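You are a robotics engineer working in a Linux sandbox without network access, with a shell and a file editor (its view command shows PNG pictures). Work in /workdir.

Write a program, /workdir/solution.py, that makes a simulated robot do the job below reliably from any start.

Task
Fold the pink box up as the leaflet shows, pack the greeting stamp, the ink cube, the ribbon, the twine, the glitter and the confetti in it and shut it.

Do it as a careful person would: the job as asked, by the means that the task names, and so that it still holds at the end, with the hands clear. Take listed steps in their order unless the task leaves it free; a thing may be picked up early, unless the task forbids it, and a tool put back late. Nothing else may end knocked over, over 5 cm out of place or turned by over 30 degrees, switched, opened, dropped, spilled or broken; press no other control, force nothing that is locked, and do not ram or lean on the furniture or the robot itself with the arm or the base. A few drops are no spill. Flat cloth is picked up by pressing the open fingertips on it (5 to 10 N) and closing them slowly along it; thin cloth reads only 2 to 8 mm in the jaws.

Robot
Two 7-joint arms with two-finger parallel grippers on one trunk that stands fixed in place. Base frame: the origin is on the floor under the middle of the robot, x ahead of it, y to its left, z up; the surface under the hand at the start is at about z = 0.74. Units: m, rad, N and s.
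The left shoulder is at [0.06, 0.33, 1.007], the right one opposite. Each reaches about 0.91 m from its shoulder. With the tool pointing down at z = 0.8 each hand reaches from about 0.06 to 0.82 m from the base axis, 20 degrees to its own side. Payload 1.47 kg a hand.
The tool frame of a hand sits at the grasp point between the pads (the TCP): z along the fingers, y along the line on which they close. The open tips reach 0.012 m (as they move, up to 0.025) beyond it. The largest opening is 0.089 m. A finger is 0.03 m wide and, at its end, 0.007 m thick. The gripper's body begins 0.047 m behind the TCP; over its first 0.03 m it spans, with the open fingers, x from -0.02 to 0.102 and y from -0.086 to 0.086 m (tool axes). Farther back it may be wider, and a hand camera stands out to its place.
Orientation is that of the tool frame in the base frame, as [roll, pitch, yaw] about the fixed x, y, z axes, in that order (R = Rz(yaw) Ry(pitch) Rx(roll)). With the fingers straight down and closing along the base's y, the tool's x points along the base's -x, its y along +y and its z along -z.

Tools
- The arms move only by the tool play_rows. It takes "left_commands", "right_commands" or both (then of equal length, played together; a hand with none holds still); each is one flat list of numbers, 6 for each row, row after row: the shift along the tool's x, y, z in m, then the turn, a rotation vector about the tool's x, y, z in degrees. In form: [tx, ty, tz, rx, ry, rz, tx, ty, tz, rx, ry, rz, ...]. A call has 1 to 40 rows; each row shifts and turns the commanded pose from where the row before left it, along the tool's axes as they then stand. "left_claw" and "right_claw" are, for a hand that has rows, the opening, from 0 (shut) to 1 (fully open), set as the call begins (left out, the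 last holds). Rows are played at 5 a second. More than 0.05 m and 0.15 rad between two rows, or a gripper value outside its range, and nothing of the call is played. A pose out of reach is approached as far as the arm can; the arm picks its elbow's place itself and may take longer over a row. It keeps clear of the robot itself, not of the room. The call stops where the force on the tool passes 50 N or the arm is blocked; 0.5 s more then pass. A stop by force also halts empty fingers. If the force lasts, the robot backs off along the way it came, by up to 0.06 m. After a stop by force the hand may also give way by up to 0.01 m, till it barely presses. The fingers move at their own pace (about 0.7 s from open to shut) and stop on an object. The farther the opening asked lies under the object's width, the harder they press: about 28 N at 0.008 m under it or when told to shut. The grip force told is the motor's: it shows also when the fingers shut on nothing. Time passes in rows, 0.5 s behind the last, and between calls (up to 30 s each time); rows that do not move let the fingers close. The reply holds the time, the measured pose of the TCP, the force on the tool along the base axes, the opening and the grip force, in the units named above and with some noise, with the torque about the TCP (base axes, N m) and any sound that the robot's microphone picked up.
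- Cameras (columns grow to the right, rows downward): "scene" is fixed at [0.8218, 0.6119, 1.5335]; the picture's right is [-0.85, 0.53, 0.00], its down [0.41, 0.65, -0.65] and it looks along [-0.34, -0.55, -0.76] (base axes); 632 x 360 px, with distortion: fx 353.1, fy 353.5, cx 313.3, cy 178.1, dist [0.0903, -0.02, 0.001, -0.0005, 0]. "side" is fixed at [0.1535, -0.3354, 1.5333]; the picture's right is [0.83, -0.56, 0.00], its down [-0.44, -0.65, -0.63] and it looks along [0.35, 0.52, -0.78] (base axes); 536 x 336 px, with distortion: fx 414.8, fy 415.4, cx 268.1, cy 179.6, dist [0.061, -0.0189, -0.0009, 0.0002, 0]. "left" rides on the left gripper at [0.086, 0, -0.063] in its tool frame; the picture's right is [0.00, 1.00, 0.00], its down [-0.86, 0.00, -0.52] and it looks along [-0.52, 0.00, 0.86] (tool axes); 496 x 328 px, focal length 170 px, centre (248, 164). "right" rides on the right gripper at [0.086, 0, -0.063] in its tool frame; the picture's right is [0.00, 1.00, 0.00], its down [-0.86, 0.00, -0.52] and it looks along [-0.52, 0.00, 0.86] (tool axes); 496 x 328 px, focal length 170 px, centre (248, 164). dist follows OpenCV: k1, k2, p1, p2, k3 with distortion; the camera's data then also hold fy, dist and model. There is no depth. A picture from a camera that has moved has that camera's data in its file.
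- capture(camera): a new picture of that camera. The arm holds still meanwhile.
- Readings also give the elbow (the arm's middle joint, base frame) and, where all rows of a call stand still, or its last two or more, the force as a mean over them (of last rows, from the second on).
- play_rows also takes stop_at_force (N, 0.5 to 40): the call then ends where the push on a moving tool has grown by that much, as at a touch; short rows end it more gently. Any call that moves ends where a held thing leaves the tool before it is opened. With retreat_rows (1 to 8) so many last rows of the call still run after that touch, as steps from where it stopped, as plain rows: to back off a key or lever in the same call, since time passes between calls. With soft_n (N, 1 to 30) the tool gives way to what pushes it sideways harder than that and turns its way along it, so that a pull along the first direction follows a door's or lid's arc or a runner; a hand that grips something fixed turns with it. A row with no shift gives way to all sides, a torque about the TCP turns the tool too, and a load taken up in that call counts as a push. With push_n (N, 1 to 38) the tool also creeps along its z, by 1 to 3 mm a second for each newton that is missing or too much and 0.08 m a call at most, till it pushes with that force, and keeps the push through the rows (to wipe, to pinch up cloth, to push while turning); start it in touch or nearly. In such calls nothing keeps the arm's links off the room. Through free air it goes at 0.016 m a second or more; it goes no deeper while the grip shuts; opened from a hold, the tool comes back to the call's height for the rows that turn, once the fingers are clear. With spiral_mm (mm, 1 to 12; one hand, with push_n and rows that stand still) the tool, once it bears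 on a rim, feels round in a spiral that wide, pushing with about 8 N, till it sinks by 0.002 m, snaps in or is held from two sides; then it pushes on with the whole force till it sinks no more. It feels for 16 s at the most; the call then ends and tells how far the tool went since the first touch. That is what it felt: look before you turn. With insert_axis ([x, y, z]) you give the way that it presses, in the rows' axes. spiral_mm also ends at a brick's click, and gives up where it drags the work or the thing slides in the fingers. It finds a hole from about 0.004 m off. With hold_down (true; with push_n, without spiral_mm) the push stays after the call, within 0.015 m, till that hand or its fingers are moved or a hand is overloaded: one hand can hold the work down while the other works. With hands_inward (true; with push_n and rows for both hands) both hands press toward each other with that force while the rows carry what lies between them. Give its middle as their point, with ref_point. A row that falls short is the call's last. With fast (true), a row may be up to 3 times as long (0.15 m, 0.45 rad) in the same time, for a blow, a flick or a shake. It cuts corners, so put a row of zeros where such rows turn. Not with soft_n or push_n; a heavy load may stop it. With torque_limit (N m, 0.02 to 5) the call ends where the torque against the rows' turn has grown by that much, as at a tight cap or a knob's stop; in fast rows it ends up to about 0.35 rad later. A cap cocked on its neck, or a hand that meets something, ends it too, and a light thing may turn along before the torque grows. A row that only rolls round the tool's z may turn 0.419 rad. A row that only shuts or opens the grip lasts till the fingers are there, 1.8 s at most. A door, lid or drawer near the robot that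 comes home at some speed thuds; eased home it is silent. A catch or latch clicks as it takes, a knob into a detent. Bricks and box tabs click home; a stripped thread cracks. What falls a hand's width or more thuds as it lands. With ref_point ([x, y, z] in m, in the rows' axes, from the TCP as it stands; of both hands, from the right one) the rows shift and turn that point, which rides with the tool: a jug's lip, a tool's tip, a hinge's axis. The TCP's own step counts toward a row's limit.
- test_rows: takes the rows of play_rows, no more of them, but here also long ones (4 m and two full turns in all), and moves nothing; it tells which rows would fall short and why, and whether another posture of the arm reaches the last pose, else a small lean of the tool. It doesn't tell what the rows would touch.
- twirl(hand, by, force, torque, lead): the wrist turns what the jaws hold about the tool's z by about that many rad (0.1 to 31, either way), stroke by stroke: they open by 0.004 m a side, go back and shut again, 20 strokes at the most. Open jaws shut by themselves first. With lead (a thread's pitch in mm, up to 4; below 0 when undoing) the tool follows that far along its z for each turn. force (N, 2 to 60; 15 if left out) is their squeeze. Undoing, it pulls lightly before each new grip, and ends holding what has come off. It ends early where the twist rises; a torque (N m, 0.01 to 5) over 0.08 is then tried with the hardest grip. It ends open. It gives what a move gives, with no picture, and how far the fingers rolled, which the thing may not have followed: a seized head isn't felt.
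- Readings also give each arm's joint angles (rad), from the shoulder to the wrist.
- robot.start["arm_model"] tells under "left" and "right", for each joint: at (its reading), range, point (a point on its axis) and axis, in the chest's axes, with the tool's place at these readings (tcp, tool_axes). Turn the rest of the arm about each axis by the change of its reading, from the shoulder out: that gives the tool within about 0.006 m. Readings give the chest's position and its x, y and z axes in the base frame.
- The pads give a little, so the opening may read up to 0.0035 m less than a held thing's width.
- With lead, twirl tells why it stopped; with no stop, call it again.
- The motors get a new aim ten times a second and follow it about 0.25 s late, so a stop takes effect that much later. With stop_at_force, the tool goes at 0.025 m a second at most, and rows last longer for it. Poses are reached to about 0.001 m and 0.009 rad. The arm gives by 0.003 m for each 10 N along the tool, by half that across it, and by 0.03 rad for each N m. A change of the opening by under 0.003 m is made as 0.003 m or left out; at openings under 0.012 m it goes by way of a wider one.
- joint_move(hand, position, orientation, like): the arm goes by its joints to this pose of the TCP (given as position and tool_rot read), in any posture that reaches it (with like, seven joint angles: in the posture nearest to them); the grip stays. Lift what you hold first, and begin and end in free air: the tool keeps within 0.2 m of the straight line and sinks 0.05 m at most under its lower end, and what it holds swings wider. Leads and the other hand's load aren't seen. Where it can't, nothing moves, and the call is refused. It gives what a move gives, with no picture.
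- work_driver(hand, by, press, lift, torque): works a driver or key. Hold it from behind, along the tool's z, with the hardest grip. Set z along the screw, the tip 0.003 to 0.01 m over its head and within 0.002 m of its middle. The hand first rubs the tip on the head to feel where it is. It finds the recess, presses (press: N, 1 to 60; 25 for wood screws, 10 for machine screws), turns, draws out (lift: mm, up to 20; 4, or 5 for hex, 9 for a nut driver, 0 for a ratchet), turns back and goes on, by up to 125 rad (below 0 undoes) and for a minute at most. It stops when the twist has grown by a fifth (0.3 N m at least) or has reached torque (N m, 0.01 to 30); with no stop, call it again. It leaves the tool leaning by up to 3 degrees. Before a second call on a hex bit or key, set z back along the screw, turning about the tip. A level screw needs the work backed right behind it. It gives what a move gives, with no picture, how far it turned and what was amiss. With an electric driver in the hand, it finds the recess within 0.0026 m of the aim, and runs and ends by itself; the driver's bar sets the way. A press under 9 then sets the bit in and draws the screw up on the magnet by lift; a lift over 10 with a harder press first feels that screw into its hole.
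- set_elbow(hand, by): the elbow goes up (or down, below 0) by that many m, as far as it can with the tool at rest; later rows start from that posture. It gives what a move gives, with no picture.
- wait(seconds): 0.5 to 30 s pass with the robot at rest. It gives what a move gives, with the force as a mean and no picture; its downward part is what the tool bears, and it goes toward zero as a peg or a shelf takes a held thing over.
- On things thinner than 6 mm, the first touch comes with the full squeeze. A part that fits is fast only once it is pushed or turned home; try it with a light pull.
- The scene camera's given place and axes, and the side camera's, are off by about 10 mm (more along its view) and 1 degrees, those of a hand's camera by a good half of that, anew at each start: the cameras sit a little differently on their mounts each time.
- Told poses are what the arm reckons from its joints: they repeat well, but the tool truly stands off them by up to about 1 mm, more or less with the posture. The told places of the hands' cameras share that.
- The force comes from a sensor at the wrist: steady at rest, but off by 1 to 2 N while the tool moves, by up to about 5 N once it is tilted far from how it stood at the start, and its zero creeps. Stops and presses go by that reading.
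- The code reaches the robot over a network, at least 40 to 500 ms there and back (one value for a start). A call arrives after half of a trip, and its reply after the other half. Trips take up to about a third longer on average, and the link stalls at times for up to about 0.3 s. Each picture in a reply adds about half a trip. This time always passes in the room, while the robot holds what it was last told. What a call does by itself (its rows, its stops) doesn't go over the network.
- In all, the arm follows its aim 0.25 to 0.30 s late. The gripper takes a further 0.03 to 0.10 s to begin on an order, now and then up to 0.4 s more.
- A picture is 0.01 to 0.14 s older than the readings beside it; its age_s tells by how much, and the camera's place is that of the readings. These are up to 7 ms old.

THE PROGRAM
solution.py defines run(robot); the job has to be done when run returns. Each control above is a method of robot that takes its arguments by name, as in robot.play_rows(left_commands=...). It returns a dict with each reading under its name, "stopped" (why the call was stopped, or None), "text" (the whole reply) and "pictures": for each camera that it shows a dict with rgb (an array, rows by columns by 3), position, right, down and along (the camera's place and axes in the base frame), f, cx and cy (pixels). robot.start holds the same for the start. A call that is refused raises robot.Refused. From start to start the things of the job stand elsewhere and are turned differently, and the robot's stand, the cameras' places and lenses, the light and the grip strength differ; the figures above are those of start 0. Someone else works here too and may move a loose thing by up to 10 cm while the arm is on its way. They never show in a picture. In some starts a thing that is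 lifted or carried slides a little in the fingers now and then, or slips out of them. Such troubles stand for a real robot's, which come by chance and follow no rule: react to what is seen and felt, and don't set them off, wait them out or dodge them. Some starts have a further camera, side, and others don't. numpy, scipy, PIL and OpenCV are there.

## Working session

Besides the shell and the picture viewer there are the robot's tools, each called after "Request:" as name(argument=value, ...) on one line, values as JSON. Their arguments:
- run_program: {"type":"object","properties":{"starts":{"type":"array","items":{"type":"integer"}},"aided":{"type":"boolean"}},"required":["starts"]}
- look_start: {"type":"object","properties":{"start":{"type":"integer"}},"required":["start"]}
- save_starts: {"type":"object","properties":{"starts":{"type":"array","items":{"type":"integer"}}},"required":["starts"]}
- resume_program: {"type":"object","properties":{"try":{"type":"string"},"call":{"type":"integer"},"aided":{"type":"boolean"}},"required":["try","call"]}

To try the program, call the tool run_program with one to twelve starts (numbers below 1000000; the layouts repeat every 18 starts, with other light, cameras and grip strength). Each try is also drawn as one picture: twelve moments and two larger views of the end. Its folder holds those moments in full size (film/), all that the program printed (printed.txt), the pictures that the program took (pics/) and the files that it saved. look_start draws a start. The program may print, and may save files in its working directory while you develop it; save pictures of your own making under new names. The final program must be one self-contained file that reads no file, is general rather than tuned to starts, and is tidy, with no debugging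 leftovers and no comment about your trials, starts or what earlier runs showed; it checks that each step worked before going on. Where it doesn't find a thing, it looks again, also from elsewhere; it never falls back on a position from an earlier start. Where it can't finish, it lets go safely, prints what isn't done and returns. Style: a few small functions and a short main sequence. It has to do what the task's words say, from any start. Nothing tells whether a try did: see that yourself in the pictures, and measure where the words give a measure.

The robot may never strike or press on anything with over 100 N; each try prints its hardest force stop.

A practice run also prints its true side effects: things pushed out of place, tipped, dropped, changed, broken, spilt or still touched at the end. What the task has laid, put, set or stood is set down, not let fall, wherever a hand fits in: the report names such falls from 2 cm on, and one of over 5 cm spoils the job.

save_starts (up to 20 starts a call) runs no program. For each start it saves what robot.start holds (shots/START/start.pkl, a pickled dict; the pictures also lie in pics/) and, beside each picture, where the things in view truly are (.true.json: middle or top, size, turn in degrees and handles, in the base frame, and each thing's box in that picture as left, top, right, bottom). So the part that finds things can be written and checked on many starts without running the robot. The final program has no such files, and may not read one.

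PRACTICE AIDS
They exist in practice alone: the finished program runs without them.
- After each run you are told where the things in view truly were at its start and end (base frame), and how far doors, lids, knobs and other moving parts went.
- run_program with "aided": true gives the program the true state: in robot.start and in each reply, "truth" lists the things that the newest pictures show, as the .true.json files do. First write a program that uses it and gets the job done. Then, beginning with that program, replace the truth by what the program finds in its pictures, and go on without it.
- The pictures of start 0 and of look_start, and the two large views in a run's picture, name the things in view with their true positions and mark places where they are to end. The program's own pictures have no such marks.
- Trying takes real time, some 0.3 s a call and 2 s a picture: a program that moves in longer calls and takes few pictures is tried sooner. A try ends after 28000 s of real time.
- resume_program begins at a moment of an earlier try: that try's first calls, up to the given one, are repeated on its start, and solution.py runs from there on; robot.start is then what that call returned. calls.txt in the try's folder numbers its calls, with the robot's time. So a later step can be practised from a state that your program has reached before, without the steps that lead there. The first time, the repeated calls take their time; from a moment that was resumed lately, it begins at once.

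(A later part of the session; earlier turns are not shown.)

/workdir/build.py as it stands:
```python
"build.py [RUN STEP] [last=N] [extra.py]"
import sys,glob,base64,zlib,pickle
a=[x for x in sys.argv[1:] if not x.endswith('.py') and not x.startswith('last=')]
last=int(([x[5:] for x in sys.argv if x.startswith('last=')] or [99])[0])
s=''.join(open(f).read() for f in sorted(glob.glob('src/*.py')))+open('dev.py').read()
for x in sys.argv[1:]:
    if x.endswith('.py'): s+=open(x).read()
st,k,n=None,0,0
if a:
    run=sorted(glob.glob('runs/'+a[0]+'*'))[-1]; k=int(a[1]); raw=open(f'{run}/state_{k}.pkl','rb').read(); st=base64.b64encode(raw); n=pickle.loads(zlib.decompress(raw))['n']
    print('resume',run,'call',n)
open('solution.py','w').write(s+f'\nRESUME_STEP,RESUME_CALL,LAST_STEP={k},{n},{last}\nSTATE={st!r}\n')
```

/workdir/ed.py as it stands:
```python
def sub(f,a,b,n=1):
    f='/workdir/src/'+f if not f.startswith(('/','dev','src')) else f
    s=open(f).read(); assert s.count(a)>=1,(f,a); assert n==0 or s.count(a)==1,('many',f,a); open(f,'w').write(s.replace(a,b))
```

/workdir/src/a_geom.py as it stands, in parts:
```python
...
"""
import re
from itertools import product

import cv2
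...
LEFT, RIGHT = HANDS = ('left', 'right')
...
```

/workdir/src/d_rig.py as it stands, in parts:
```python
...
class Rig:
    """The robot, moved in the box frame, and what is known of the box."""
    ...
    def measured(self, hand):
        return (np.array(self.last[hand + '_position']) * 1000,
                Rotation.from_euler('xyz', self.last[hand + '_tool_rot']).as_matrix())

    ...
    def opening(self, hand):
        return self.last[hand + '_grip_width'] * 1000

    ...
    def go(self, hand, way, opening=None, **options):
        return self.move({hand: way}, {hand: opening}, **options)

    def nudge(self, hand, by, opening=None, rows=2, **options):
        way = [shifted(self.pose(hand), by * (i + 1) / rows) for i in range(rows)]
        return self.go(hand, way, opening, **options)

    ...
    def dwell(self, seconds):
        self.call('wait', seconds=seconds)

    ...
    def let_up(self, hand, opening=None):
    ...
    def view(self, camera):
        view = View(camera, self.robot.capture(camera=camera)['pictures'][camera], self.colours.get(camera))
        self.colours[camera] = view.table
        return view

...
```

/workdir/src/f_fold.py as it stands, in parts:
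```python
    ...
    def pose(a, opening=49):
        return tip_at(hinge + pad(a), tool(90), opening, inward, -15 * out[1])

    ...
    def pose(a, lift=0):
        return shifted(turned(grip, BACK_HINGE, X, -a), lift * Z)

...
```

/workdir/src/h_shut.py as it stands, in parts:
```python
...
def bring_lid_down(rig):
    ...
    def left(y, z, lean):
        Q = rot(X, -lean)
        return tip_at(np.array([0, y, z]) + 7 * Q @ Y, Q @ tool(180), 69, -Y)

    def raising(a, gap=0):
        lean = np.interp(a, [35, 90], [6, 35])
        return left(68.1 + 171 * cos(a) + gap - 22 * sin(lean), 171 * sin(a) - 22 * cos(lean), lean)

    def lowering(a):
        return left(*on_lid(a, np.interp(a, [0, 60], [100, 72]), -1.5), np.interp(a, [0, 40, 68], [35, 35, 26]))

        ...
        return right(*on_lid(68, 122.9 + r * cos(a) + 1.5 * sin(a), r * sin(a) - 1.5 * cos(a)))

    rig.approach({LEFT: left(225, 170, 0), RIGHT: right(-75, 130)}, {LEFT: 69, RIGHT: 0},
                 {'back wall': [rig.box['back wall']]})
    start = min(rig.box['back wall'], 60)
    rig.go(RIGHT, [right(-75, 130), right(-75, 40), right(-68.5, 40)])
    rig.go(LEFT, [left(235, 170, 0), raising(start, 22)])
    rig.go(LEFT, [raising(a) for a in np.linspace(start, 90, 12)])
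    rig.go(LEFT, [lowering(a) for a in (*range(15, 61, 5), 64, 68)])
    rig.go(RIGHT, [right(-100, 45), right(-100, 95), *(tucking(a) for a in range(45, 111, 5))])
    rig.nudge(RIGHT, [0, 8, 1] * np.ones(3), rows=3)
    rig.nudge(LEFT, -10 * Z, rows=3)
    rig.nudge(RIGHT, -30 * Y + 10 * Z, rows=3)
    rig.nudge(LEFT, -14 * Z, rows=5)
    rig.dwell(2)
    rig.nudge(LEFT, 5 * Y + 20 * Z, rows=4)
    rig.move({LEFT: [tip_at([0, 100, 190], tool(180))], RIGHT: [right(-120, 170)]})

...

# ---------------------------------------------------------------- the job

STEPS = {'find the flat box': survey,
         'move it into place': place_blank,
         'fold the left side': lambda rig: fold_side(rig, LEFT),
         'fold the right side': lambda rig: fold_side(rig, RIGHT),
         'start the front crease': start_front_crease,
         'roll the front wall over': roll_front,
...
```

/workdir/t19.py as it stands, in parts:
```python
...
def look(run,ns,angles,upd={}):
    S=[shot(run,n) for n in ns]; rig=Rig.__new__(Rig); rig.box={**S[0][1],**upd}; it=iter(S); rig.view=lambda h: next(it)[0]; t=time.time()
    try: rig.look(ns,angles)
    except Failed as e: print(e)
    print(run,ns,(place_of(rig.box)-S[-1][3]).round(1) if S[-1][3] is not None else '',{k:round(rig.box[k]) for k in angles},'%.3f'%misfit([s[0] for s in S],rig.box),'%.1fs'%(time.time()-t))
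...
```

Request:
resume_program(try="047_start23", call=179, aided=true)

```text
start 23: the program ran to its end; ended at 769 s after 192 calls; force stops 0; side effects: none; picture: runs/048_start23/film.png
truly, at the start (base frame, m): pink box middle [0.544, 0.278, 0.741], turned -25.0 degrees; greeting stamp middle [0.493, -0.037, 0.757], turned -56.0 degrees; pink box inside top [0.545, 0.28, 0.743], turned -25.0 degrees; ink cube middle [0.539, -0.114, 0.757], turned -70.0 degrees; ribbon middle [0.65, 0.046, 0.757], turned -71.0 degrees; twine middle [0.693, -0.035, 0.757], turned -53.0 degrees; glitter middle [0.569, 0.007, 0.757], turned -55.0 degrees; confetti middle [0.612, -0.075, 0.757], turned -69.0 degrees; project board middle [0.593, -0.035, 0.744], turned -62.0 degrees; pink box left front ear middle [0.392, 0.248, 0.741], turned to -0.0 degrees (shut 90.0, open 0.0); pink box wall top middle [0.494, 0.172, 0.741], turned to -0.0 degrees (shut 90.0, open 0.0); pink box front wall middle [0.505, 0.197, 0.741], turned to -0.0 degrees (shut 90.0, open 0.0); pink box left side middle [0.431, 0.332, 0.741], turned to 0.0 degrees (shut 90.0, open 0.0); pink box inner wall middle [0.483, 0.149, 0.741], turned to -0.0 degrees (shut 90.0, open 0.0); pink box left back ear middle [0.47, 0.413, 0.741], turned to 0.0 degrees (shut 90.0, open 0.0); pink box back wall middle [0.583, 0.36, 0.741], turned to -0.0 degrees (shut 90.0, open 0.0)
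truly, at the end (base frame, m): pink box middle [0.393, 0.194, 0.741], turned -82.0 degrees; greeting stamp middle [0.373, 0.186, 0.752], turned 8.0 degrees; pink box inside top [0.395, 0.194, 0.743], turned -82.0 degrees; ink cube middle [0.418, 0.201, 0.752], turned 8.0 degrees; ribbon middle [0.363, 0.25, 0.752], turned 57.0 degrees; twine middle [0.427, 0.139, 0.752], turned 75.0 degrees; glitter middle [0.381, 0.13, 0.752], turned -2.0 degrees; confetti middle [0.409, 0.257, 0.752], turned -1.0 degrees; pink box wall top middle [0.33, 0.185, 0.789], turned to 82.1 degrees (shut 90.0, open 0.0); pink box lid flap middle [0.339, 0.186, 0.773], turned to 88.3 degrees (shut 90.0, open 0.0); pink box front wall middle [0.327, 0.185, 0.765], turned to 89.4 degrees (shut 90.0, open 0.0); pink box inner wall middle [0.334, 0.186, 0.766], turned to 97.0 degrees (shut 90.0, open 0.0); pink box lid middle [0.4, 0.195, 0.79], turned to 91.0 degrees (shut 90.0, open 0.0); pink box back wall middle [0.46, 0.203, 0.765], turned to 87.2 degrees (shut 90.0, open 0.0); pink box left front ear middle [0.32, 0.257, 0.766], turned to 89.6 degrees (shut 90.0, open 0.0); pink box right front ear middle [0.34, 0.113, 0.766], turned to 89.6 degrees (shut 90.0, open 0.0)
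truly, parts that move: pink box left front ear turns from 90 (shut) to 0 (open) degrees: -0 at the start, -9.8 to 99.9 on the way, 89.6 at the end; pink box wall top turns from 90 (shut) to 0 (open) degrees: -0 at the start, -0 to 98 on the way, 82.1 at the end; pink box front wall turns from 90 (shut) to 0 (open) degrees: -0 at the start, -0 to 90.6 on the way, 89.4 at the end; pink box left side turns from 90 (shut) to 0 (open) degrees: 0 at the start, 0 to 139.2 on the way, 88.8 at the end; pink box inner wall turns from 90 (shut) to 0 (open) degrees: -0 at the start, -0 to 109 on the way, 97 at the end; pink box left back ear turns from 90 (shut) to 0 (open) degrees: 0 at the start, -9.8 to 172 on the way, 89.4 at the end; pink box back wall turns from 90 (shut) to 0 (open) degrees: -0 at the start, -0.4 to 90.5 on the way, 87.2 at the end; pink box right front ear turns from 90 (shut) to 0 (open) degrees: -0 at the start, -4.8 to 100.3 on the way, 89.6 at the end
DONE
```

```bash
cd /workdir; sed -n '/== 8/,/== 9/p' runs/048_start23/log.txt | sed -E 's/ q[-0-9.,]+//g' | grep -A7 -E 'l[wf]=(8|9|10)[0-9]( |$)' | cut -c1-130 | head -48;  sed -n '/== 11/,$p' runs/048_start23/log.txt | sed -E 's/ (con|gli|gre|ink|rib|twi)\([-0-9,]+\)//g' | cut -c1-160
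```

```text
194 R 107,211,33 e2,2,4 F3,-1,4 rlw=87 [1,2|1 t39]
195 R 75,210,13 e-3,1,4 F-1,0,4 rlw=163
196 wait
197 R 91,210,30 rlw=114
198 R 92,210,50 rlw=94
199 R 79,210,104
  look  200R  d2 [0,1|0 t39] mis 0.031 right wing:95 0.2s
201 L -31,192,7 e-1,1,-3 F-1,1,3
202 L -30,191,30 e0,0,-5
203 L -30,191,91
204 L -150,196,130 R 7,171,114 w0
  look  205R  206L  d2 [1,1|0 t39] mis 0.017 0.3s
--
217 L -107,195,25 e-3,0,-1 F-4,0,0 llw=100
218 L -79,195,10 F-1,0,4 llw=163
219 wait
220 L -92,196,25 llw=124
221 L -91,196,46 llw=95
222 L -79,195,100
  look  223L  d1 [0,1|0 t38] mis 0.040 left wing:95 0.2s
224 L -59,291,99
225 L -7,288,8 w0
226 L -7,289,2 STOP
227 L -9,281,5 e-1,8,4 F2,15,0 lf=5
228 L -9,265,32 e-2,5,5 F0,9,4 lf=53
--
230 L -9,246,28 F0,4,0 lf=100
231 L -28,238,30 F1,4,0 lf=112
232 wait
233 L -27,248,30 lf=97
234 L -28,247,50 lf=64
235 L -8,218,101
  look  236L  d1 [0,1|0 t38] mis 0.012 flap:65 0.2s
237 R 7,172,3 e0,1,-4 F4,-5,12 [-2,4|0 t38]
238 R 6,171,19 e-1,0,-13
239 R 7,171,79
== 9 set the tray down (call 239, t=490) at 371,206,-75 [-2,4|0 t38]
== 11 shut the lid (call 353, t=730) at 394,192,-82 [-2,0|0]
354 L 1,266,170 w69 q-0.1,0.5,0.4,1.5,-0.2,1.2,2.0 R 0,-88,125 w0 q0.6,0.4,0.7,2.0,-0.8,0.9,-1.5
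  look  355L  356R  d2 [0,0|0] mis 0.037 back wall:36 0.4s
357 R -1,-82,33
358 L -1,268,74
359 L -2,90,128 l=6 [0,2|0 t3]
360 L -1,38,59 bw=90 l=68 [0,0|0]
361 R 0,-65,63 F-1,-4,0 bw=87 l=71 lf=100
362 R 0,-58,63 e0,-2,-2 F-1,-5,0 lf=114
363 L -1,41,53 e-1,3,4 F0,4,12 l=77 [0,2|0]
364 R 0,-85,74 l=80 lf=93 [0,-1|0] STOP stopped in row 3 (left hand): the held thing left the tool; the comman
365 R 0,-85,74
366 L -1,37,36 F1,-2,4 l=91 lf=89
367 wait
368 L -1,43,55
369 L -1,101,195 q-0.2,-0.1,0.5,2.1,0.0,1.1,2.0 R 0,-134,164
  look  370L  371R  d2 [-2,1|0] mis 0.037 back wall:86 lid:93 flap:90 0.6s
== end (call 371, t=768) [-2,1|0]
```

```bash
cd /workdir; cat > e2.py <<'E'
from ed import sub
sub('h_shut.py',"""    rig.go(LEFT, [lowering(a) for a in (*range(15, 61, 5), 64, 68)])
""","""    way = [lowering(a) for a in (*range(15, 61, 5), 64, 68)]
    rig.go(LEFT, way)
    rig.box['back wall'] = 90
    rig.look([RIGHT], {'lid': (68, 42)})
    if rig.box['lid'] < 55:  # a wing has caught on a side
        rig.go(LEFT, [*way[::-1], raising(90), raising(60), left(225, 170, 0)])
        return
""")
s=open('src/h_shut.py').read()
i=s.index('# ---------------------------------------------------------------- the job')
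open('src/h_shut.py','w').write(s[:i])
open('src/i_main.py','w').write(s[i:].rstrip()+'''


def let_go(rig, hand):
    """Set down what the hand carries, open it and lift it clear."""
    rig.aim[hand] = rig.measured(hand)
    if rig.opening(hand) > 20 and rig.last[hand + '_finger_force'] > 5:
        rig.nudge(hand, -rig.pose(hand)[0][2] * Z, step=1.5, stop_at_force=3)
    rig.let_up(hand, rig.opening(hand) + 12)


def run(robot):
    rig, to_do = Rig(robot), list(STEPS)
    try:
        while to_do:
            STEPS[to_do[0]](rig)
            to_do.pop(0)
        print('The box is folded, packed and shut.')
    except Failed as reason:
        print(f'Stopped, as {reason}. Not done: {", ".join(to_do)}.')
        for hand in HANDS:
            with suppress(Failed):
                let_go(rig, hand)
''')
sub('a_geom.py',"import re\n","import re\nfrom contextlib import suppress\n")
E
python3 e2.py; cat > x_t.py <<'E'

def _t(rig):
    for i in range(3): rig.dwell(30); rig.view(RIGHT); print({k:v['now'] for k,v in rig.T.items() if k in('pink box lid','pink box lid flap')})
STEPS['wait']=_t
E
python3 build.py 047_start36 11 x_t.py
```

```text
resume runs/047_start36 call 350
```

Request:
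resume_program(try="047_start36", call=350, aided=true)

```text
start 36: the program ran to its end; ended at 825 s after 25 calls; force stops 0; side effects: none; picture: runs/049_start36/film.png
truly, at the start (base frame, m): pink box middle [0.427, 0.223, 0.741], turned -42.0 degrees; greeting stamp middle [0.494, -0.064, 0.757], turned -89.0 degrees; pink box inside top [0.428, 0.224, 0.743], turned -42.0 degrees; ink cube middle [0.491, -0.154, 0.757], turned -103.0 degrees; ribbon middle [0.671, -0.08, 0.757], turned -104.0 degrees; twine middle [0.663, -0.171, 0.757], turned -86.0 degrees; glitter middle [0.582, -0.069, 0.757], turned -88.0 degrees; confetti middle [0.574, -0.16, 0.757], turned -102.0 degrees; project board middle [0.58, -0.117, 0.744], turned -95.0 degrees; pink box front wall middle [0.367, 0.155, 0.741], turned to -0.0 degrees (shut 90.0, open 0.0); pink box wall top middle [0.349, 0.135, 0.741], turned to -0.0 degrees (shut 90.0, open 0.0); pink box right side middle [0.52, 0.14, 0.741], turned to 0.0 degrees (shut 90.0, open 0.0); pink box back wall middle [0.486, 0.291, 0.741], turned to -0.0 degrees (shut 90.0, open 0.0); pink box right front ear middle [0.459, 0.071, 0.741], turned to -0.0 degrees (shut 90.0, open 0.0); pink box inner wall middle [0.331, 0.116, 0.741], turned to -0.0 degrees (shut 90.0, open 0.0); pink box left side middle [0.333, 0.306, 0.741], turned to 0.0 degrees (shut 90.0, open 0.0)
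truly, at the end (base frame, m): pink box middle [0.404, 0.182, 0.741], turned -86.0 degrees; greeting stamp middle [0.385, 0.178, 0.752], turned 4.0 degrees; pink box inside top [0.405, 0.182, 0.743], turned -86.0 degrees; ink cube middle [0.433, 0.189, 0.752], turned 4.0 degrees; ribbon middle [0.38, 0.241, 0.752], turned -24.0 degrees; twine middle [0.435, 0.128, 0.752], turned -7.0 degrees; glitter middle [0.43, 0.247, 0.752], turned -24.0 degrees; confetti middle [0.388, 0.119, 0.752], turned -23.0 degrees; pink box wall top middle [0.34, 0.178, 0.789], turned to 82.9 degrees (shut 90.0, open 0.0); pink box lid flap middle [0.349, 0.179, 0.775], turned to 88.8 degrees (shut 90.0, open 0.0); pink box front wall middle [0.337, 0.178, 0.765], turned to 89.4 degrees (shut 90.0, open 0.0); pink box inner wall middle [0.344, 0.178, 0.766], turned to 96.1 degrees (shut 90.0, open 0.0); pink box lid middle [0.411, 0.183, 0.791], turned to 90.4 degrees (shut 90.0, open 0.0); pink box back wall middle [0.471, 0.187, 0.765], turned to 87.1 degrees (shut 90.0, open 0.0); pink box right front ear middle [0.345, 0.106, 0.766], turned to 89.6 degrees (shut 90.0, open 0.0); pink box left front ear middle [0.336, 0.251, 0.766], turned to 89.6 degrees (shut 90.0, open 0.0)
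truly, parts that move: pink box front wall turns from 90 (shut) to 0 (open) degrees: -0 at the start, -0 to 90.5 on the way, 89.4 at the end; pink box wall top turns from 90 (shut) to 0 (open) degrees: -0 at the start, -0 to 98.5 on the way, 82.9 at the end; pink box right side turns from 90 (shut) to 0 (open) degrees: 0 at the start, -0.1 to 139.4 on the way, 88.8 at the end; pink box back wall turns from 90 (shut) to 0 (open) degrees: -0 at the start, -0.4 to 90.5 on the way, 87.1 at the end; pink box right front ear turns from 90 (shut) to 0 (open) degrees: -0 at the start, -10.2 to 100.3 on the way, 89.6 at the end; pink box inner wall turns from 90 (shut) to 0 (open) degrees: -0 at the start, -0 to 103.9 on the way, 96.1 at the end; pink box left side turns from 90 (shut) to 0 (open) degrees: 0 at the start, 0 to 139.4 on the way, 89 at the end; pink box left back ear turns from 90 (shut) to 0 (open) degrees: 0 at the start, -10.2 to 172 on the way, 89.3 at the end
{'pink box lid': 90.4, 'pink box lid flap': 88.8}
{'pink box lid': 90.4, 'pink box lid flap': 88.8}
{'pink box lid': 90.4, 'pink box lid flap': 88.8}
DONE
```

```bash
cd /workdir; sed -n '/== 11/,$p' runs/049_start36/log.txt | grep look | cut -c1-160; python3 build.py
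```

```text
  look  352L  353R  d5 [0,-1|0] mis 0.051 back wall:36 0.5s
  look  358R  d2 [1,-1|0] mis 0.011 lid:67 0.2s
  look  368L  369R  d2 [1,0|0] mis 0.029 back wall:90 lid:90 flap:90 0.6s
```

Request:
run_program(starts=[37,38,39,41,42,43,45,46,49,51,52,53], aided=true)

```text
start 37: the program ran to its end; ended at 740 s after 360 calls; force stops 0; side effects: none; picture: runs/050_start37/film.png
truly, at the start (base frame, m): pink box middle [0.462, 0.108, 0.741], turned -55.0 degrees; greeting stamp middle [0.461, -0.142, 0.757], turned 174.0 degrees; pink box inside top [0.463, 0.109, 0.743], turned -55.0 degrees; ink cube middle [0.372, -0.127, 0.757], turned 160.0 degrees; ribbon middle [0.422, -0.315, 0.757], turned 159.0 degrees; twine middle [0.332, -0.296, 0.757], turned 177.0 degrees; glitter middle [0.445, -0.228, 0.757], turned 175.0 degrees; confetti middle [0.355, -0.208, 0.757], turned 161.0 degrees; pink box front wall middle [0.387, 0.056, 0.741], turned to -0.0 degrees (shut 90.0, open 0.0); pink box wall top middle [0.365, 0.041, 0.741], turned to -0.0 degrees (shut 90.0, open 0.0); pink box inner wall middle [0.344, 0.026, 0.741], turned to -0.0 degrees (shut 90.0, open 0.0); project board middle [0.397, -0.22, 0.744], turned 168.0 degrees; pink box left front ear middle [0.314, 0.158, 0.741], turned to -0.0 degrees (shut 90.0, open 0.0); pink box right front ear middle [0.457, -0.048, 0.741], turned to -0.0 degrees (shut 90.0, open 0.0); pink box left side middle [0.39, 0.211, 0.741], turned to 0.0 degrees (shut 90.0, open 0.0); pink box right side middle [0.533, 0.005, 0.741], turned to 0.0 degrees (shut 90.0, open 0.0)
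truly, at the end (base frame, m): pink box middle [0.403, 0.183, 0.741], turned -87.0 degrees; greeting stamp middle [0.383, 0.178, 0.752], turned -176.0 degrees; pink box inside top [0.405, 0.183, 0.743], turned -87.0 degrees; ink cube middle [0.43, 0.189, 0.752], turned -177.0 degrees; ribbon middle [0.377, 0.242, 0.752], turned -108.0 degrees; twine middle [0.433, 0.125, 0.752], turned -90.0 degrees; glitter middle [0.428, 0.248, 0.752], turned -107.0 degrees; confetti middle [0.387, 0.118, 0.752], turned -135.0 degrees; pink box wall top middle [0.34, 0.179, 0.789], turned to 82.5 degrees (shut 90.0, open 0.0); pink box lid flap middle [0.348, 0.179, 0.775], turned to 88.9 degrees (shut 90.0, open 0.0); pink box front wall middle [0.337, 0.179, 0.765], turned to 89.4 degrees (shut 90.0, open 0.0); pink box inner wall middle [0.344, 0.179, 0.766], turned to 96.6 degrees (shut 90.0, open 0.0); pink box lid middle [0.411, 0.183, 0.791], turned to 90.2 degrees (shut 90.0, open 0.0); pink box back wall middle [0.471, 0.187, 0.765], turned to 87.1 degrees (shut 90.0, open 0.0); pink box left front ear middle [0.336, 0.251, 0.765], turned to 89.6 degrees (shut 90.0, open 0.0); pink box right front ear middle [0.344, 0.106, 0.766], turned to 89.6 degrees (shut 90.0, open 0.0)
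truly, parts that move: pink box front wall turns from 90 (shut) to 0 (open) degrees: -0 at the start, -0 to 90.5 on the way, 89.4 at the end; pink box wall top turns from 90 (shut) to 0 (open) degrees: -0 at the start, -0 to 98.4 on the way, 82.5 at the end; pink box inner wall turns from 90 (shut) to 0 (open) degrees: -0 at the start, -0 to 106.6 on the way, 96.6 at the end; pink box left front ear turns from 90 (shut) to 0 (open) degrees: -0 at the start, -12.4 to 97.7 on the way, 89.6 at the end; pink box right front ear turns from 90 (shut) to 0 (open) degrees: -0 at the start, -9.2 to 99.1 on the way, 89.6 at the end; pink box left side turns from 90 (shut) to 0 (open) degrees: 0 at the start, 0 to 140.4 on the way, 89.3 at the end; pink box right side turns from 90 (shut) to 0 (open) degrees: 0 at the start, 0 to 138.9 on the way, 88.8 at the end; pink box left back ear turns from 90 (shut) to 0 (open) degrees: 0 at the start, -12.4 to 172 on the way, 89.4 at the end
DONE

start 38: the program ran to its end; ended at 576 s after 334 calls; force stops 0; side effects: none; picture: runs/050_start38/film.png
truly, at the start (base frame, m): pink box middle [0.522, 0.199, 0.741], turned -72.0 degrees; greeting stamp middle [0.741, -0.166, 0.757], turned 83.0 degrees; pink box inside top [0.523, 0.199, 0.743], turned -72.0 degrees; ink cube middle [0.756, -0.077, 0.757], turned 69.0 degrees; ribbon middle [0.567, -0.125, 0.757], turned 68.0 degrees; twine middle [0.589, -0.036, 0.757], turned 86.0 degrees; glitter middle [0.654, -0.149, 0.757], turned 84.0 degrees; confetti middle [0.675, -0.059, 0.757], turned 70.0 degrees; pink box front wall middle [0.436, 0.171, 0.741], turned to -0.0 degrees (shut 90.0, open 0.0); pink box wall top middle [0.41, 0.163, 0.741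], turned to -0.0 degrees (shut 90.0, open 0.0); pink box inner wall middle [0.385, 0.154, 0.741], turned to -0.0 degrees (shut 90.0, open 0.0); pink box right front ear middle [0.473, 0.051, 0.741], turned to -0.0 degrees (shut 90.0, open 0.0); pink box right side middle [0.561, 0.08, 0.741], turned to 0.0 degrees (shut 90.0, open 0.0); pink box left front ear middle [0.395, 0.289, 0.741], turned to -0.0 degrees (shut 90.0, open 0.0); pink box left side middle [0.483, 0.318, 0.741], turned to 0.0 degrees (shut 90.0, open 0.0); pink box back wall middle [0.608, 0.227, 0.741], turned to -0.0 degrees (shut 90.0, open 0.0)
truly, at the end (base frame, m): pink box middle [0.433, 0.182, 0.741], turned -87.0 degrees; greeting stamp middle [0.414, 0.174, 0.752], turned -85.0 degrees; pink box inside top [0.435, 0.182, 0.743], turned -87.0 degrees; ink cube middle [0.461, 0.188, 0.752], turned 93.0 degrees; ribbon middle [0.439, 0.1, 0.767], turned -176.0 degrees; twine middle [0.409, 0.241, 0.752], turned 150.0 degrees; glitter middle [0.654, -0.149, 0.757], turned 84.0 degrees; confetti middle [0.675, -0.059, 0.757], turned 70.0 degrees; pink box right lid wing middle [0.587, 0.095, 0.819], turned to 95.0 degrees (shut 90.0, open 0.0); pink box lid flap middle [0.637, 0.193, 0.857], turned to 64.0 degrees (shut 90.0, open 0.0); pink box left lid wing middle [0.576, 0.286, 0.819], turned to 94.8 degrees (shut 90.0, open 0.0); pink box lid middle [0.589, 0.191, 0.803], turned to -0.8 degrees (shut 90.0, open 0.0); pink box right back ear middle [0.502, 0.11, 0.765], turned to 87.9 degrees (shut 90.0, open 0.0); pink box left side middle [0.428, 0.283, 0.765], turned to 89.0 degrees (shut 90.0, open 0.0); pink box left back ear middle [0.493, 0.261, 0.765], turned to 88.9 degrees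 (shut 90.0, open 0.0); pink box right side middle [0.439, 0.08, 0.765], turned to 88.8 degrees (shut 90.0, open 0.0)
truly, parts that move: pink box front wall turns from 90 (shut) to 0 (open) degrees: -0 at the start, -0 to 90.5 on the way, 89.4 at the end; pink box wall top turns from 90 (shut) to 0 (open) degrees: -0 at the start, -0 to 98.4 on the way, 82.6 at the end; pink box inner wall turns from 90 (shut) to 0 (open) degrees: -0 at the start, -0 to 109.2 on the way, 96.5 at the end; pink box right front ear turns from 90 (shut) to 0 (open) degrees: -0 at the start, -6.4 to 100.7 on the way, 89.6 at the end; pink box right side turns from 90 (shut) to 0 (open) degrees: 0 at the start, 0 to 137.6 on the way, 88.8 at the end; pink box left front ear turns from 90 (shut) to 0 (open) degrees: -0 at the start, -9 to 98.2 on the way, 89.6 at the end; pink box left side turns from 90 (shut) to 0 (open) degrees: 0 at the start, 0 to 138.8 on the way, 89 at the end; pink box back wall turns from 90 (shut) to 0 (open) degrees: -0 at the start, -0.4 to 85.4 on the way, 35.1 at the end
FAILED 10 pack the supplies the twine was not found call 331

start 39: the program ran to its end; ended at 673 s after 388 calls; force stops 0; side effects: none; picture: runs/050_start39/film.png
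truly, at the start (base frame, m): pink box middle [0.541, 0.283, 0.741], turned 10.0 degrees; greeting stamp middle [0.625, -0.111, 0.757], turned 116.0 degrees; pink box inside top [0.54, 0.285, 0.743], turned 10.0 degrees; ink cube middle [0.59, -0.028, 0.757], turned 102.0 degrees; ribbon middle [0.457, -0.171, 0.757], turned 101.0 degrees; twine middle [0.426, -0.084, 0.757], turned 119.0 degrees; glitter middle [0.543, -0.143, 0.757], turned 117.0 degrees; confetti middle [0.512, -0.057, 0.757], turned 103.0 degrees; pink box left front ear middle [0.434, 0.17, 0.741], turned to -0.0 degrees (shut 90.0, open 0.0); pink box left side middle [0.418, 0.261, 0.741], turned to 0.0 degrees (shut 90.0, open 0.0); pink box front wall middle [0.557, 0.194, 0.741], turned to -0.0 degrees (shut 90.0, open 0.0); pink box wall top middle [0.562, 0.168, 0.741], turned to -0.0 degrees (shut 90.0, open 0.0); pink box inner wall middle [0.566, 0.142, 0.741], turned to -0.0 degrees (shut 90.0, open 0.0); project board middle [0.525, -0.099, 0.744], turned 110.0 degrees; pink box left back ear middle [0.402, 0.349, 0.741], turned to 0.0 degrees (shut 90.0, open 0.0); pink box back wall middle [0.525, 0.372, 0.741], turned to -0.0 degrees (shut 90.0, open 0.0)
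truly, at the end (base frame, m): pink box middle [0.403, 0.188, 0.741], turned -85.0 degrees; greeting stamp middle [0.38, 0.183, 0.752], turned -175.0 degrees; pink box inside top [0.404, 0.188, 0.743], turned -85.0 degrees; ink cube middle [0.429, 0.195, 0.752], turned -85.0 degrees; ribbon middle [0.374, 0.246, 0.752], turned -179.0 degrees; twine middle [0.434, 0.134, 0.752], turned -176.0 degrees; glitter middle [0.388, 0.124, 0.752], turned -163.0 degrees; confetti middle [0.427, 0.253, 0.752], turned 169.0 degrees; pink box wall top middle [0.339, 0.182, 0.789], turned to 82.1 degrees (shut 90.0, open 0.0); pink box front wall middle [0.336, 0.182, 0.765], turned to 89.4 degrees (shut 90.0, open 0.0); pink box inner wall middle [0.343, 0.182, 0.766], turned to 96.9 degrees (shut 90.0, open 0.0); pink box right front ear middle [0.346, 0.109, 0.766], turned to 89.6 degrees (shut 90.0, open 0.0); pink box left front ear middle [0.333, 0.254, 0.765], turned to 89.6 degrees (shut 90.0, open 0.0); pink box right side middle [0.412, 0.086, 0.765], turned to 88.8 degrees (shut 90.0, open 0.0); pink box left side middle [0.393, 0.289, 0.765], turned to 89.1 degrees (shut 90.0, open 0.0); pink box lid flap middle [0.496, 0.196, 0.911], turned to 58.0 degrees (shut 90.0, open 0.0)
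truly, parts that move: pink box left front ear turns from 90 (shut) to 0 (open) degrees: -0 at the start, -10.1 to 98.8 on the way, 89.6 at the end; pink box left side turns from 90 (shut) to 0 (open) degrees: 0 at the start, 0 to 139.3 on the way, 89.1 at the end; pink box front wall turns from 90 (shut) to 0 (open) degrees: -0 at the start, -0 to 90.6 on the way, 89.4 at the end; pink box wall top turns from 90 (shut) to 0 (open) degrees: -0 at the start, -0 to 98.3 on the way, 82.1 at the end; pink box inner wall turns from 90 (shut) to 0 (open) degrees: -0 at the start, -0 to 107.3 on the way, 96.9 at the end; pink box left back ear turns from 90 (shut) to 0 (open) degrees: 0 at the start, -10 to 172 on the way, 89.1 at the end; pink box back wall turns from 90 (shut) to 0 (open) degrees: -0 at the start, -0.4 to 90.5 on the way, 90.5 at the end; pink box left lid wing turns from 90 (shut) to 0 (open) degrees: 0 at the start, 0 to 166.4 on the way, 95.1 at the end
FAILED 11 shut the lid the lid does not stay shut call 385

start 41: the program ran to its end; ended at 665 s after 372 calls; force stops 0; side effects: none; picture: runs/050_start41/film.png
truly, at the start (base frame, m): pink box middle [0.544, 0.278, 0.741], turned -25.0 degrees; greeting stamp middle [0.493, -0.037, 0.757], turned -56.0 degrees; pink box inside top [0.545, 0.28, 0.743], turned -25.0 degrees; ink cube middle [0.539, -0.114, 0.757], turned -70.0 degrees; ribbon middle [0.65, 0.046, 0.757], turned -71.0 degrees; twine middle [0.693, -0.035, 0.757], turned -53.0 degrees; glitter middle [0.569, 0.007, 0.757], turned -55.0 degrees; confetti middle [0.612, -0.075, 0.757], turned -69.0 degrees; pink box left front ear middle [0.392, 0.248, 0.741], turned to -0.0 degrees (shut 90.0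, open 0.0); pink box wall top middle [0.494, 0.172, 0.741], turned to -0.0 degrees (shut 90.0, open 0.0); pink box front wall middle [0.505, 0.197, 0.741], turned to -0.0 degrees (shut 90.0, open 0.0); pink box inner wall middle [0.483, 0.149, 0.741], turned to -0.0 degrees (shut 90.0, open 0.0); pink box left side middle [0.431, 0.332, 0.741], turned to 0.0 degrees (shut 90.0, open 0.0); project board middle [0.593, -0.035, 0.744], turned -62.0 degrees; pink box left back ear middle [0.47, 0.413, 0.741], turned to 0.0 degrees (shut 90.0, open 0.0); pink box back wall middle [0.583, 0.36, 0.741], turned to -0.0 degrees (shut 90.0, open 0.0)
truly, at the end (base frame, m): pink box middle [0.39, 0.195, 0.741], turned -83.0 degrees; greeting stamp middle [0.37, 0.189, 0.752], turned 8.0 degrees; pink box inside top [0.392, 0.195, 0.743], turned -83.0 degrees; ink cube middle [0.417, 0.203, 0.752], turned 7.0 degrees; ribbon middle [0.359, 0.252, 0.752], turned 41.0 degrees; glitter middle [0.409, 0.261, 0.752], turned -2.0 degrees; confetti middle [0.377, 0.129, 0.752], turned -1.0 degrees; pink box wall top middle [0.327, 0.187, 0.789], turned to 82.4 degrees (shut 90.0, open 0.0); pink box lid flap middle [0.336, 0.188, 0.773], turned to 88.2 degrees (shut 90.0, open 0.0); pink box front wall middle [0.324, 0.186, 0.765], turned to 89.4 degrees (shut 90.0, open 0.0); pink box inner wall middle [0.331, 0.187, 0.766], turned to 96.7 degrees (shut 90.0, open 0.0); pink box lid middle [0.398, 0.196, 0.79], turned to 91.2 degrees (shut 90.0, open 0.0); pink box back wall middle [0.458, 0.204, 0.765], turned to 87.2 degrees (shut 90.0, open 0.0); pink box left front ear middle [0.318, 0.259, 0.765], turned to 89.6 degrees (shut 90.0, open 0.0); pink box right front ear middle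 [0.337, 0.115, 0.766], turned to 89.6 degrees (shut 90.0, open 0.0); pink box left back ear middle [0.444, 0.278, 0.765], turned to 89.4 degrees (shut 90.0, open 0.0)
truly, parts that move: pink box left front ear turns from 90 (shut) to 0 (open) degrees: -0 at the start, -13.6 to 98.8 on the way, 89.6 at the end; pink box wall top turns from 90 (shut) to 0 (open) degrees: -0 at the start, -0.1 to 98.4 on the way, 82.4 at the end; pink box front wall turns from 90 (shut) to 0 (open) degrees: -0 at the start, -0 to 90.6 on the way, 89.4 at the end; pink box inner wall turns from 90 (shut) to 0 (open) degrees: -0 at the start, -0 to 109.1 on the way, 96.7 at the end; pink box left side turns from 90 (shut) to 0 (open) degrees: 0 at the start, 0 to 141 on the way, 89.3 at the end; pink box left back ear turns from 90 (shut) to 0 (open) degrees: 0 at the start, -13.6 to 171.9 on the way, 89.4 at the end; pink box back wall turns from 90 (shut) to 0 (open) degrees: -0 at the start, -0.4 to 90.5 on the way, 87.2 at the end; pink box right front ear turns from 90 (shut) to 0 (open) degrees: -0 at the start, -5.9 to 97.9 on the way, 89.6 at the end
DONE

start 42: the program ran to its end; ended at 638 s after 359 calls; force stops 0; side effects: none; picture: runs/050_start42/film.png
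truly, at the start (base frame, m): pink box middle [0.6, 0.201, 0.741], turned -50.0 degrees; greeting stamp middle [0.483, -0.137, 0.757], turned -57.0 degrees; pink box inside top [0.601, 0.202, 0.743], turned -50.0 degrees; ink cube middle [0.528, -0.215, 0.757], turned -71.0 degrees; ribbon middle [0.642, -0.057, 0.757], turned -72.0 degrees; twine middle [0.683, -0.139, 0.757], turned -54.0 degrees; glitter middle [0.56, -0.095, 0.757], turned -56.0 degrees; confetti middle [0.602, -0.177, 0.757], turned -70.0 degrees; pink box inner wall middle [0.489, 0.109, 0.741], turned to -0.0 degrees (shut 90.0, open 0.0); pink box wall top middle [0.51, 0.126, 0.741], turned to -0.0 degrees (shut 90.0, open 0.0); pink box front wall middle [0.53, 0.143, 0.741], turned to -0.0 degrees (shut 90.0, open 0.0); pink box left front ear middle [0.449, 0.238, 0.741], turned to -0.0 degrees (shut 90.0, open 0.0); project board middle [0.584, -0.137, 0.744], turned -63.0 degrees; pink box left side middle [0.52, 0.297, 0.741], turned to 0.0 degrees (shut 90.0, open 0.0); pink box right front ear middle [0.608, 0.045, 0.741], turned to -0.0 degrees (shut 90.0, open 0.0); pink box right side middle [0.68, 0.104, 0.741], turned to 0.0 degrees (shut 90.0, open 0.0)
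truly, at the end (base frame, m): pink box middle [0.432, 0.183, 0.741], turned -85.0 degrees; greeting stamp middle [0.412, 0.179, 0.752], turned 5.0 degrees; pink box inside top [0.434, 0.184, 0.743], turned -85.0 degrees; ink cube middle [0.457, 0.19, 0.752], turned 6.0 degrees; ribbon middle [0.403, 0.239, 0.752], turned -5.0 degrees; twine middle [0.463, 0.129, 0.752], turned 26.0 degrees; glitter middle [0.456, 0.248, 0.752], turned 9.0 degrees; confetti middle [0.416, 0.119, 0.752], turned 14.0 degrees; pink box wall top middle [0.369, 0.178, 0.789], turned to 81.9 degrees (shut 90.0, open 0.0); pink box front wall middle [0.366, 0.178, 0.765], turned to 89.4 degrees (shut 90.0, open 0.0); pink box lid flap middle [0.377, 0.179, 0.77], turned to 87.2 degrees (shut 90.0, open 0.0); pink box inner wall middle [0.373, 0.179, 0.766], turned to 97.1 degrees (shut 90.0, open 0.0); pink box lid middle [0.439, 0.184, 0.789], turned to 92.4 degrees (shut 90.0, open 0.0); pink box left front ear middle [0.363, 0.251, 0.765], turned to 89.6 degrees (shut 90.0, open 0.0); pink box back wall middle [0.5, 0.189, 0.765], turned to 87.3 degrees (shut 90.0, open 0.0); pink box right front ear middle [0.375, 0.106, 0.765], turned to 89.6 degrees (shut 90.0, open 0.0)
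truly, parts that move: pink box inner wall turns from 90 (shut) to 0 (open) degrees: -0 at the start, -0 to 108.4 on the way, 97.1 at the end; pink box wall top turns from 90 (shut) to 0 (open) degrees: -0 at the start, -0 to 98.3 on the way, 81.9 at the end; pink box front wall turns from 90 (shut) to 0 (open) degrees: -0 at the start, -0 to 90.6 on the way, 89.4 at the end; pink box left front ear turns from 90 (shut) to 0 (open) degrees: -0 at the start, -11.1 to 97.7 on the way, 89.6 at the end; pink box left side turns from 90 (shut) to 0 (open) degrees: 0 at the start, 0 to 139.8 on the way, 89.4 at the end; pink box right front ear turns from 90 (shut) to 0 (open) degrees: -0 at the start, -9.5 to 96.6 on the way, 89.6 at the end; pink box right side turns from 90 (shut) to 0 (open) degrees: 0 at the start, 0 to 139.1 on the way, 88.8 at the end; pink box left back ear turns from 90 (shut) to 0 (open) degrees: 0 at the start, -11.1 to 172 on the way, 89.4 at the end
DONE

start 43: the program ran to its end; ended at 634 s after 362 calls; force stops 0; side effects: none; picture: runs/050_start43/film.png
truly, at the start (base frame, m): pink box middle [0.485, 0.143, 0.741], turned -83.0 degrees; greeting stamp middle [0.683, -0.261, 0.757], turned 129.0 degrees; pink box inside top [0.487, 0.143, 0.743], turned -83.0 degrees; ink cube middle [0.629, -0.188, 0.757], turned 115.0 degrees; ribbon middle [0.533, -0.358, 0.757], turned 114.0 degrees; twine middle [0.483, -0.281, 0.757], turned 132.0 degrees; glitter middle [0.611, -0.311, 0.757], turned 130.0 degrees; confetti middle [0.56, -0.234, 0.757], turned 116.0 degrees; project board middle [0.583, -0.272, 0.744], turned 123.0 degrees; pink box right front ear middle [0.41, 0.007, 0.741], turned to -0.0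 degrees (shut 90.0, open 0.0); pink box wall top middle [0.369, 0.128, 0.741], turned to -0.0 degrees (shut 90.0, open 0.0); pink box front wall middle [0.396, 0.131, 0.741], turned to -0.0 degrees (shut 90.0, open 0.0); pink box inner wall middle [0.343, 0.124, 0.741], turned to -0.0 degrees (shut 90.0, open 0.0); pink box right side middle [0.502, 0.019, 0.741], turned to 0.0 degrees (shut 90.0, open 0.0); pink box left front ear middle [0.377, 0.255, 0.741], turned to -0.0 degrees (shut 90.0, open 0.0); pink box right back ear middle [0.591, 0.03, 0.741], turned to 0.0 degrees (shut 90.0, open 0.0)
truly, at the end (base frame, m): pink box middle [0.403, 0.184, 0.741], turned -86.0 degrees; greeting stamp middle [0.383, 0.181, 0.752], turned -176.0 degrees; pink box inside top [0.404, 0.185, 0.743], turned -86.0 degrees; ink cube middle [0.43, 0.191, 0.752], turned -176.0 degrees; ribbon middle [0.378, 0.243, 0.752], turned -151.0 degrees; twine middle [0.435, 0.129, 0.752], turned -133.0 degrees; glitter middle [0.428, 0.249, 0.752], turned -135.0 degrees; confetti middle [0.387, 0.121, 0.752], turned -165.0 degrees; pink box wall top middle [0.339, 0.18, 0.789], turned to 82.3 degrees (shut 90.0, open 0.0); pink box lid flap middle [0.348, 0.181, 0.771], turned to 87.7 degrees (shut 90.0, open 0.0); pink box front wall middle [0.336, 0.18, 0.765], turned to 89.4 degrees (shut 90.0, open 0.0); pink box inner wall middle [0.343, 0.18, 0.766], turned to 96.8 degrees (shut 90.0, open 0.0); pink box right front ear middle [0.344, 0.108, 0.765], turned to 89.6 degrees (shut 90.0, open 0.0); pink box lid middle [0.41, 0.185, 0.789], turned to 91.8 degrees (shut 90.0, open 0.0); pink box back wall middle [0.47, 0.189, 0.765], turned to 87.3 degrees (shut 90.0, open 0.0);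 pink box left front ear middle [0.335, 0.253, 0.765], turned to 89.6 degrees (shut 90.0, open 0.0)
truly, parts that move: pink box right front ear turns from 90 (shut) to 0 (open) degrees: -0 at the start, -8.1 to 99.1 on the way, 89.6 at the end; pink box wall top turns from 90 (shut) to 0 (open) degrees: -0 at the start, -0 to 98.2 on the way, 82.3 at the end; pink box front wall turns from 90 (shut) to 0 (open) degrees: -0 at the start, -0 to 90.5 on the way, 89.4 at the end; pink box inner wall turns from 90 (shut) to 0 (open) degrees: -0 at the start, -0 to 108.5 on the way, 96.8 at the end; pink box right side turns from 90 (shut) to 0 (open) degrees: 0 at the start, 0 to 138.4 on the way, 88.8 at the end; pink box left front ear turns from 90 (shut) to 0 (open) degrees: -0 at the start, -8.9 to 102 on the way, 89.6 at the end; pink box right back ear turns from 90 (shut) to 0 (open) degrees: 0 at the start, -8 to 172 on the way, 89.5 at the end; pink box left side turns from 90 (shut) to 0 (open) degrees: 0 at the start, 0 to 138.8 on the way, 88.8 at the end
DONE

start 45: the program ran to its end; ended at 684 s after 380 calls; force stops 0; side effects: none; picture: runs/050_start45/film.png
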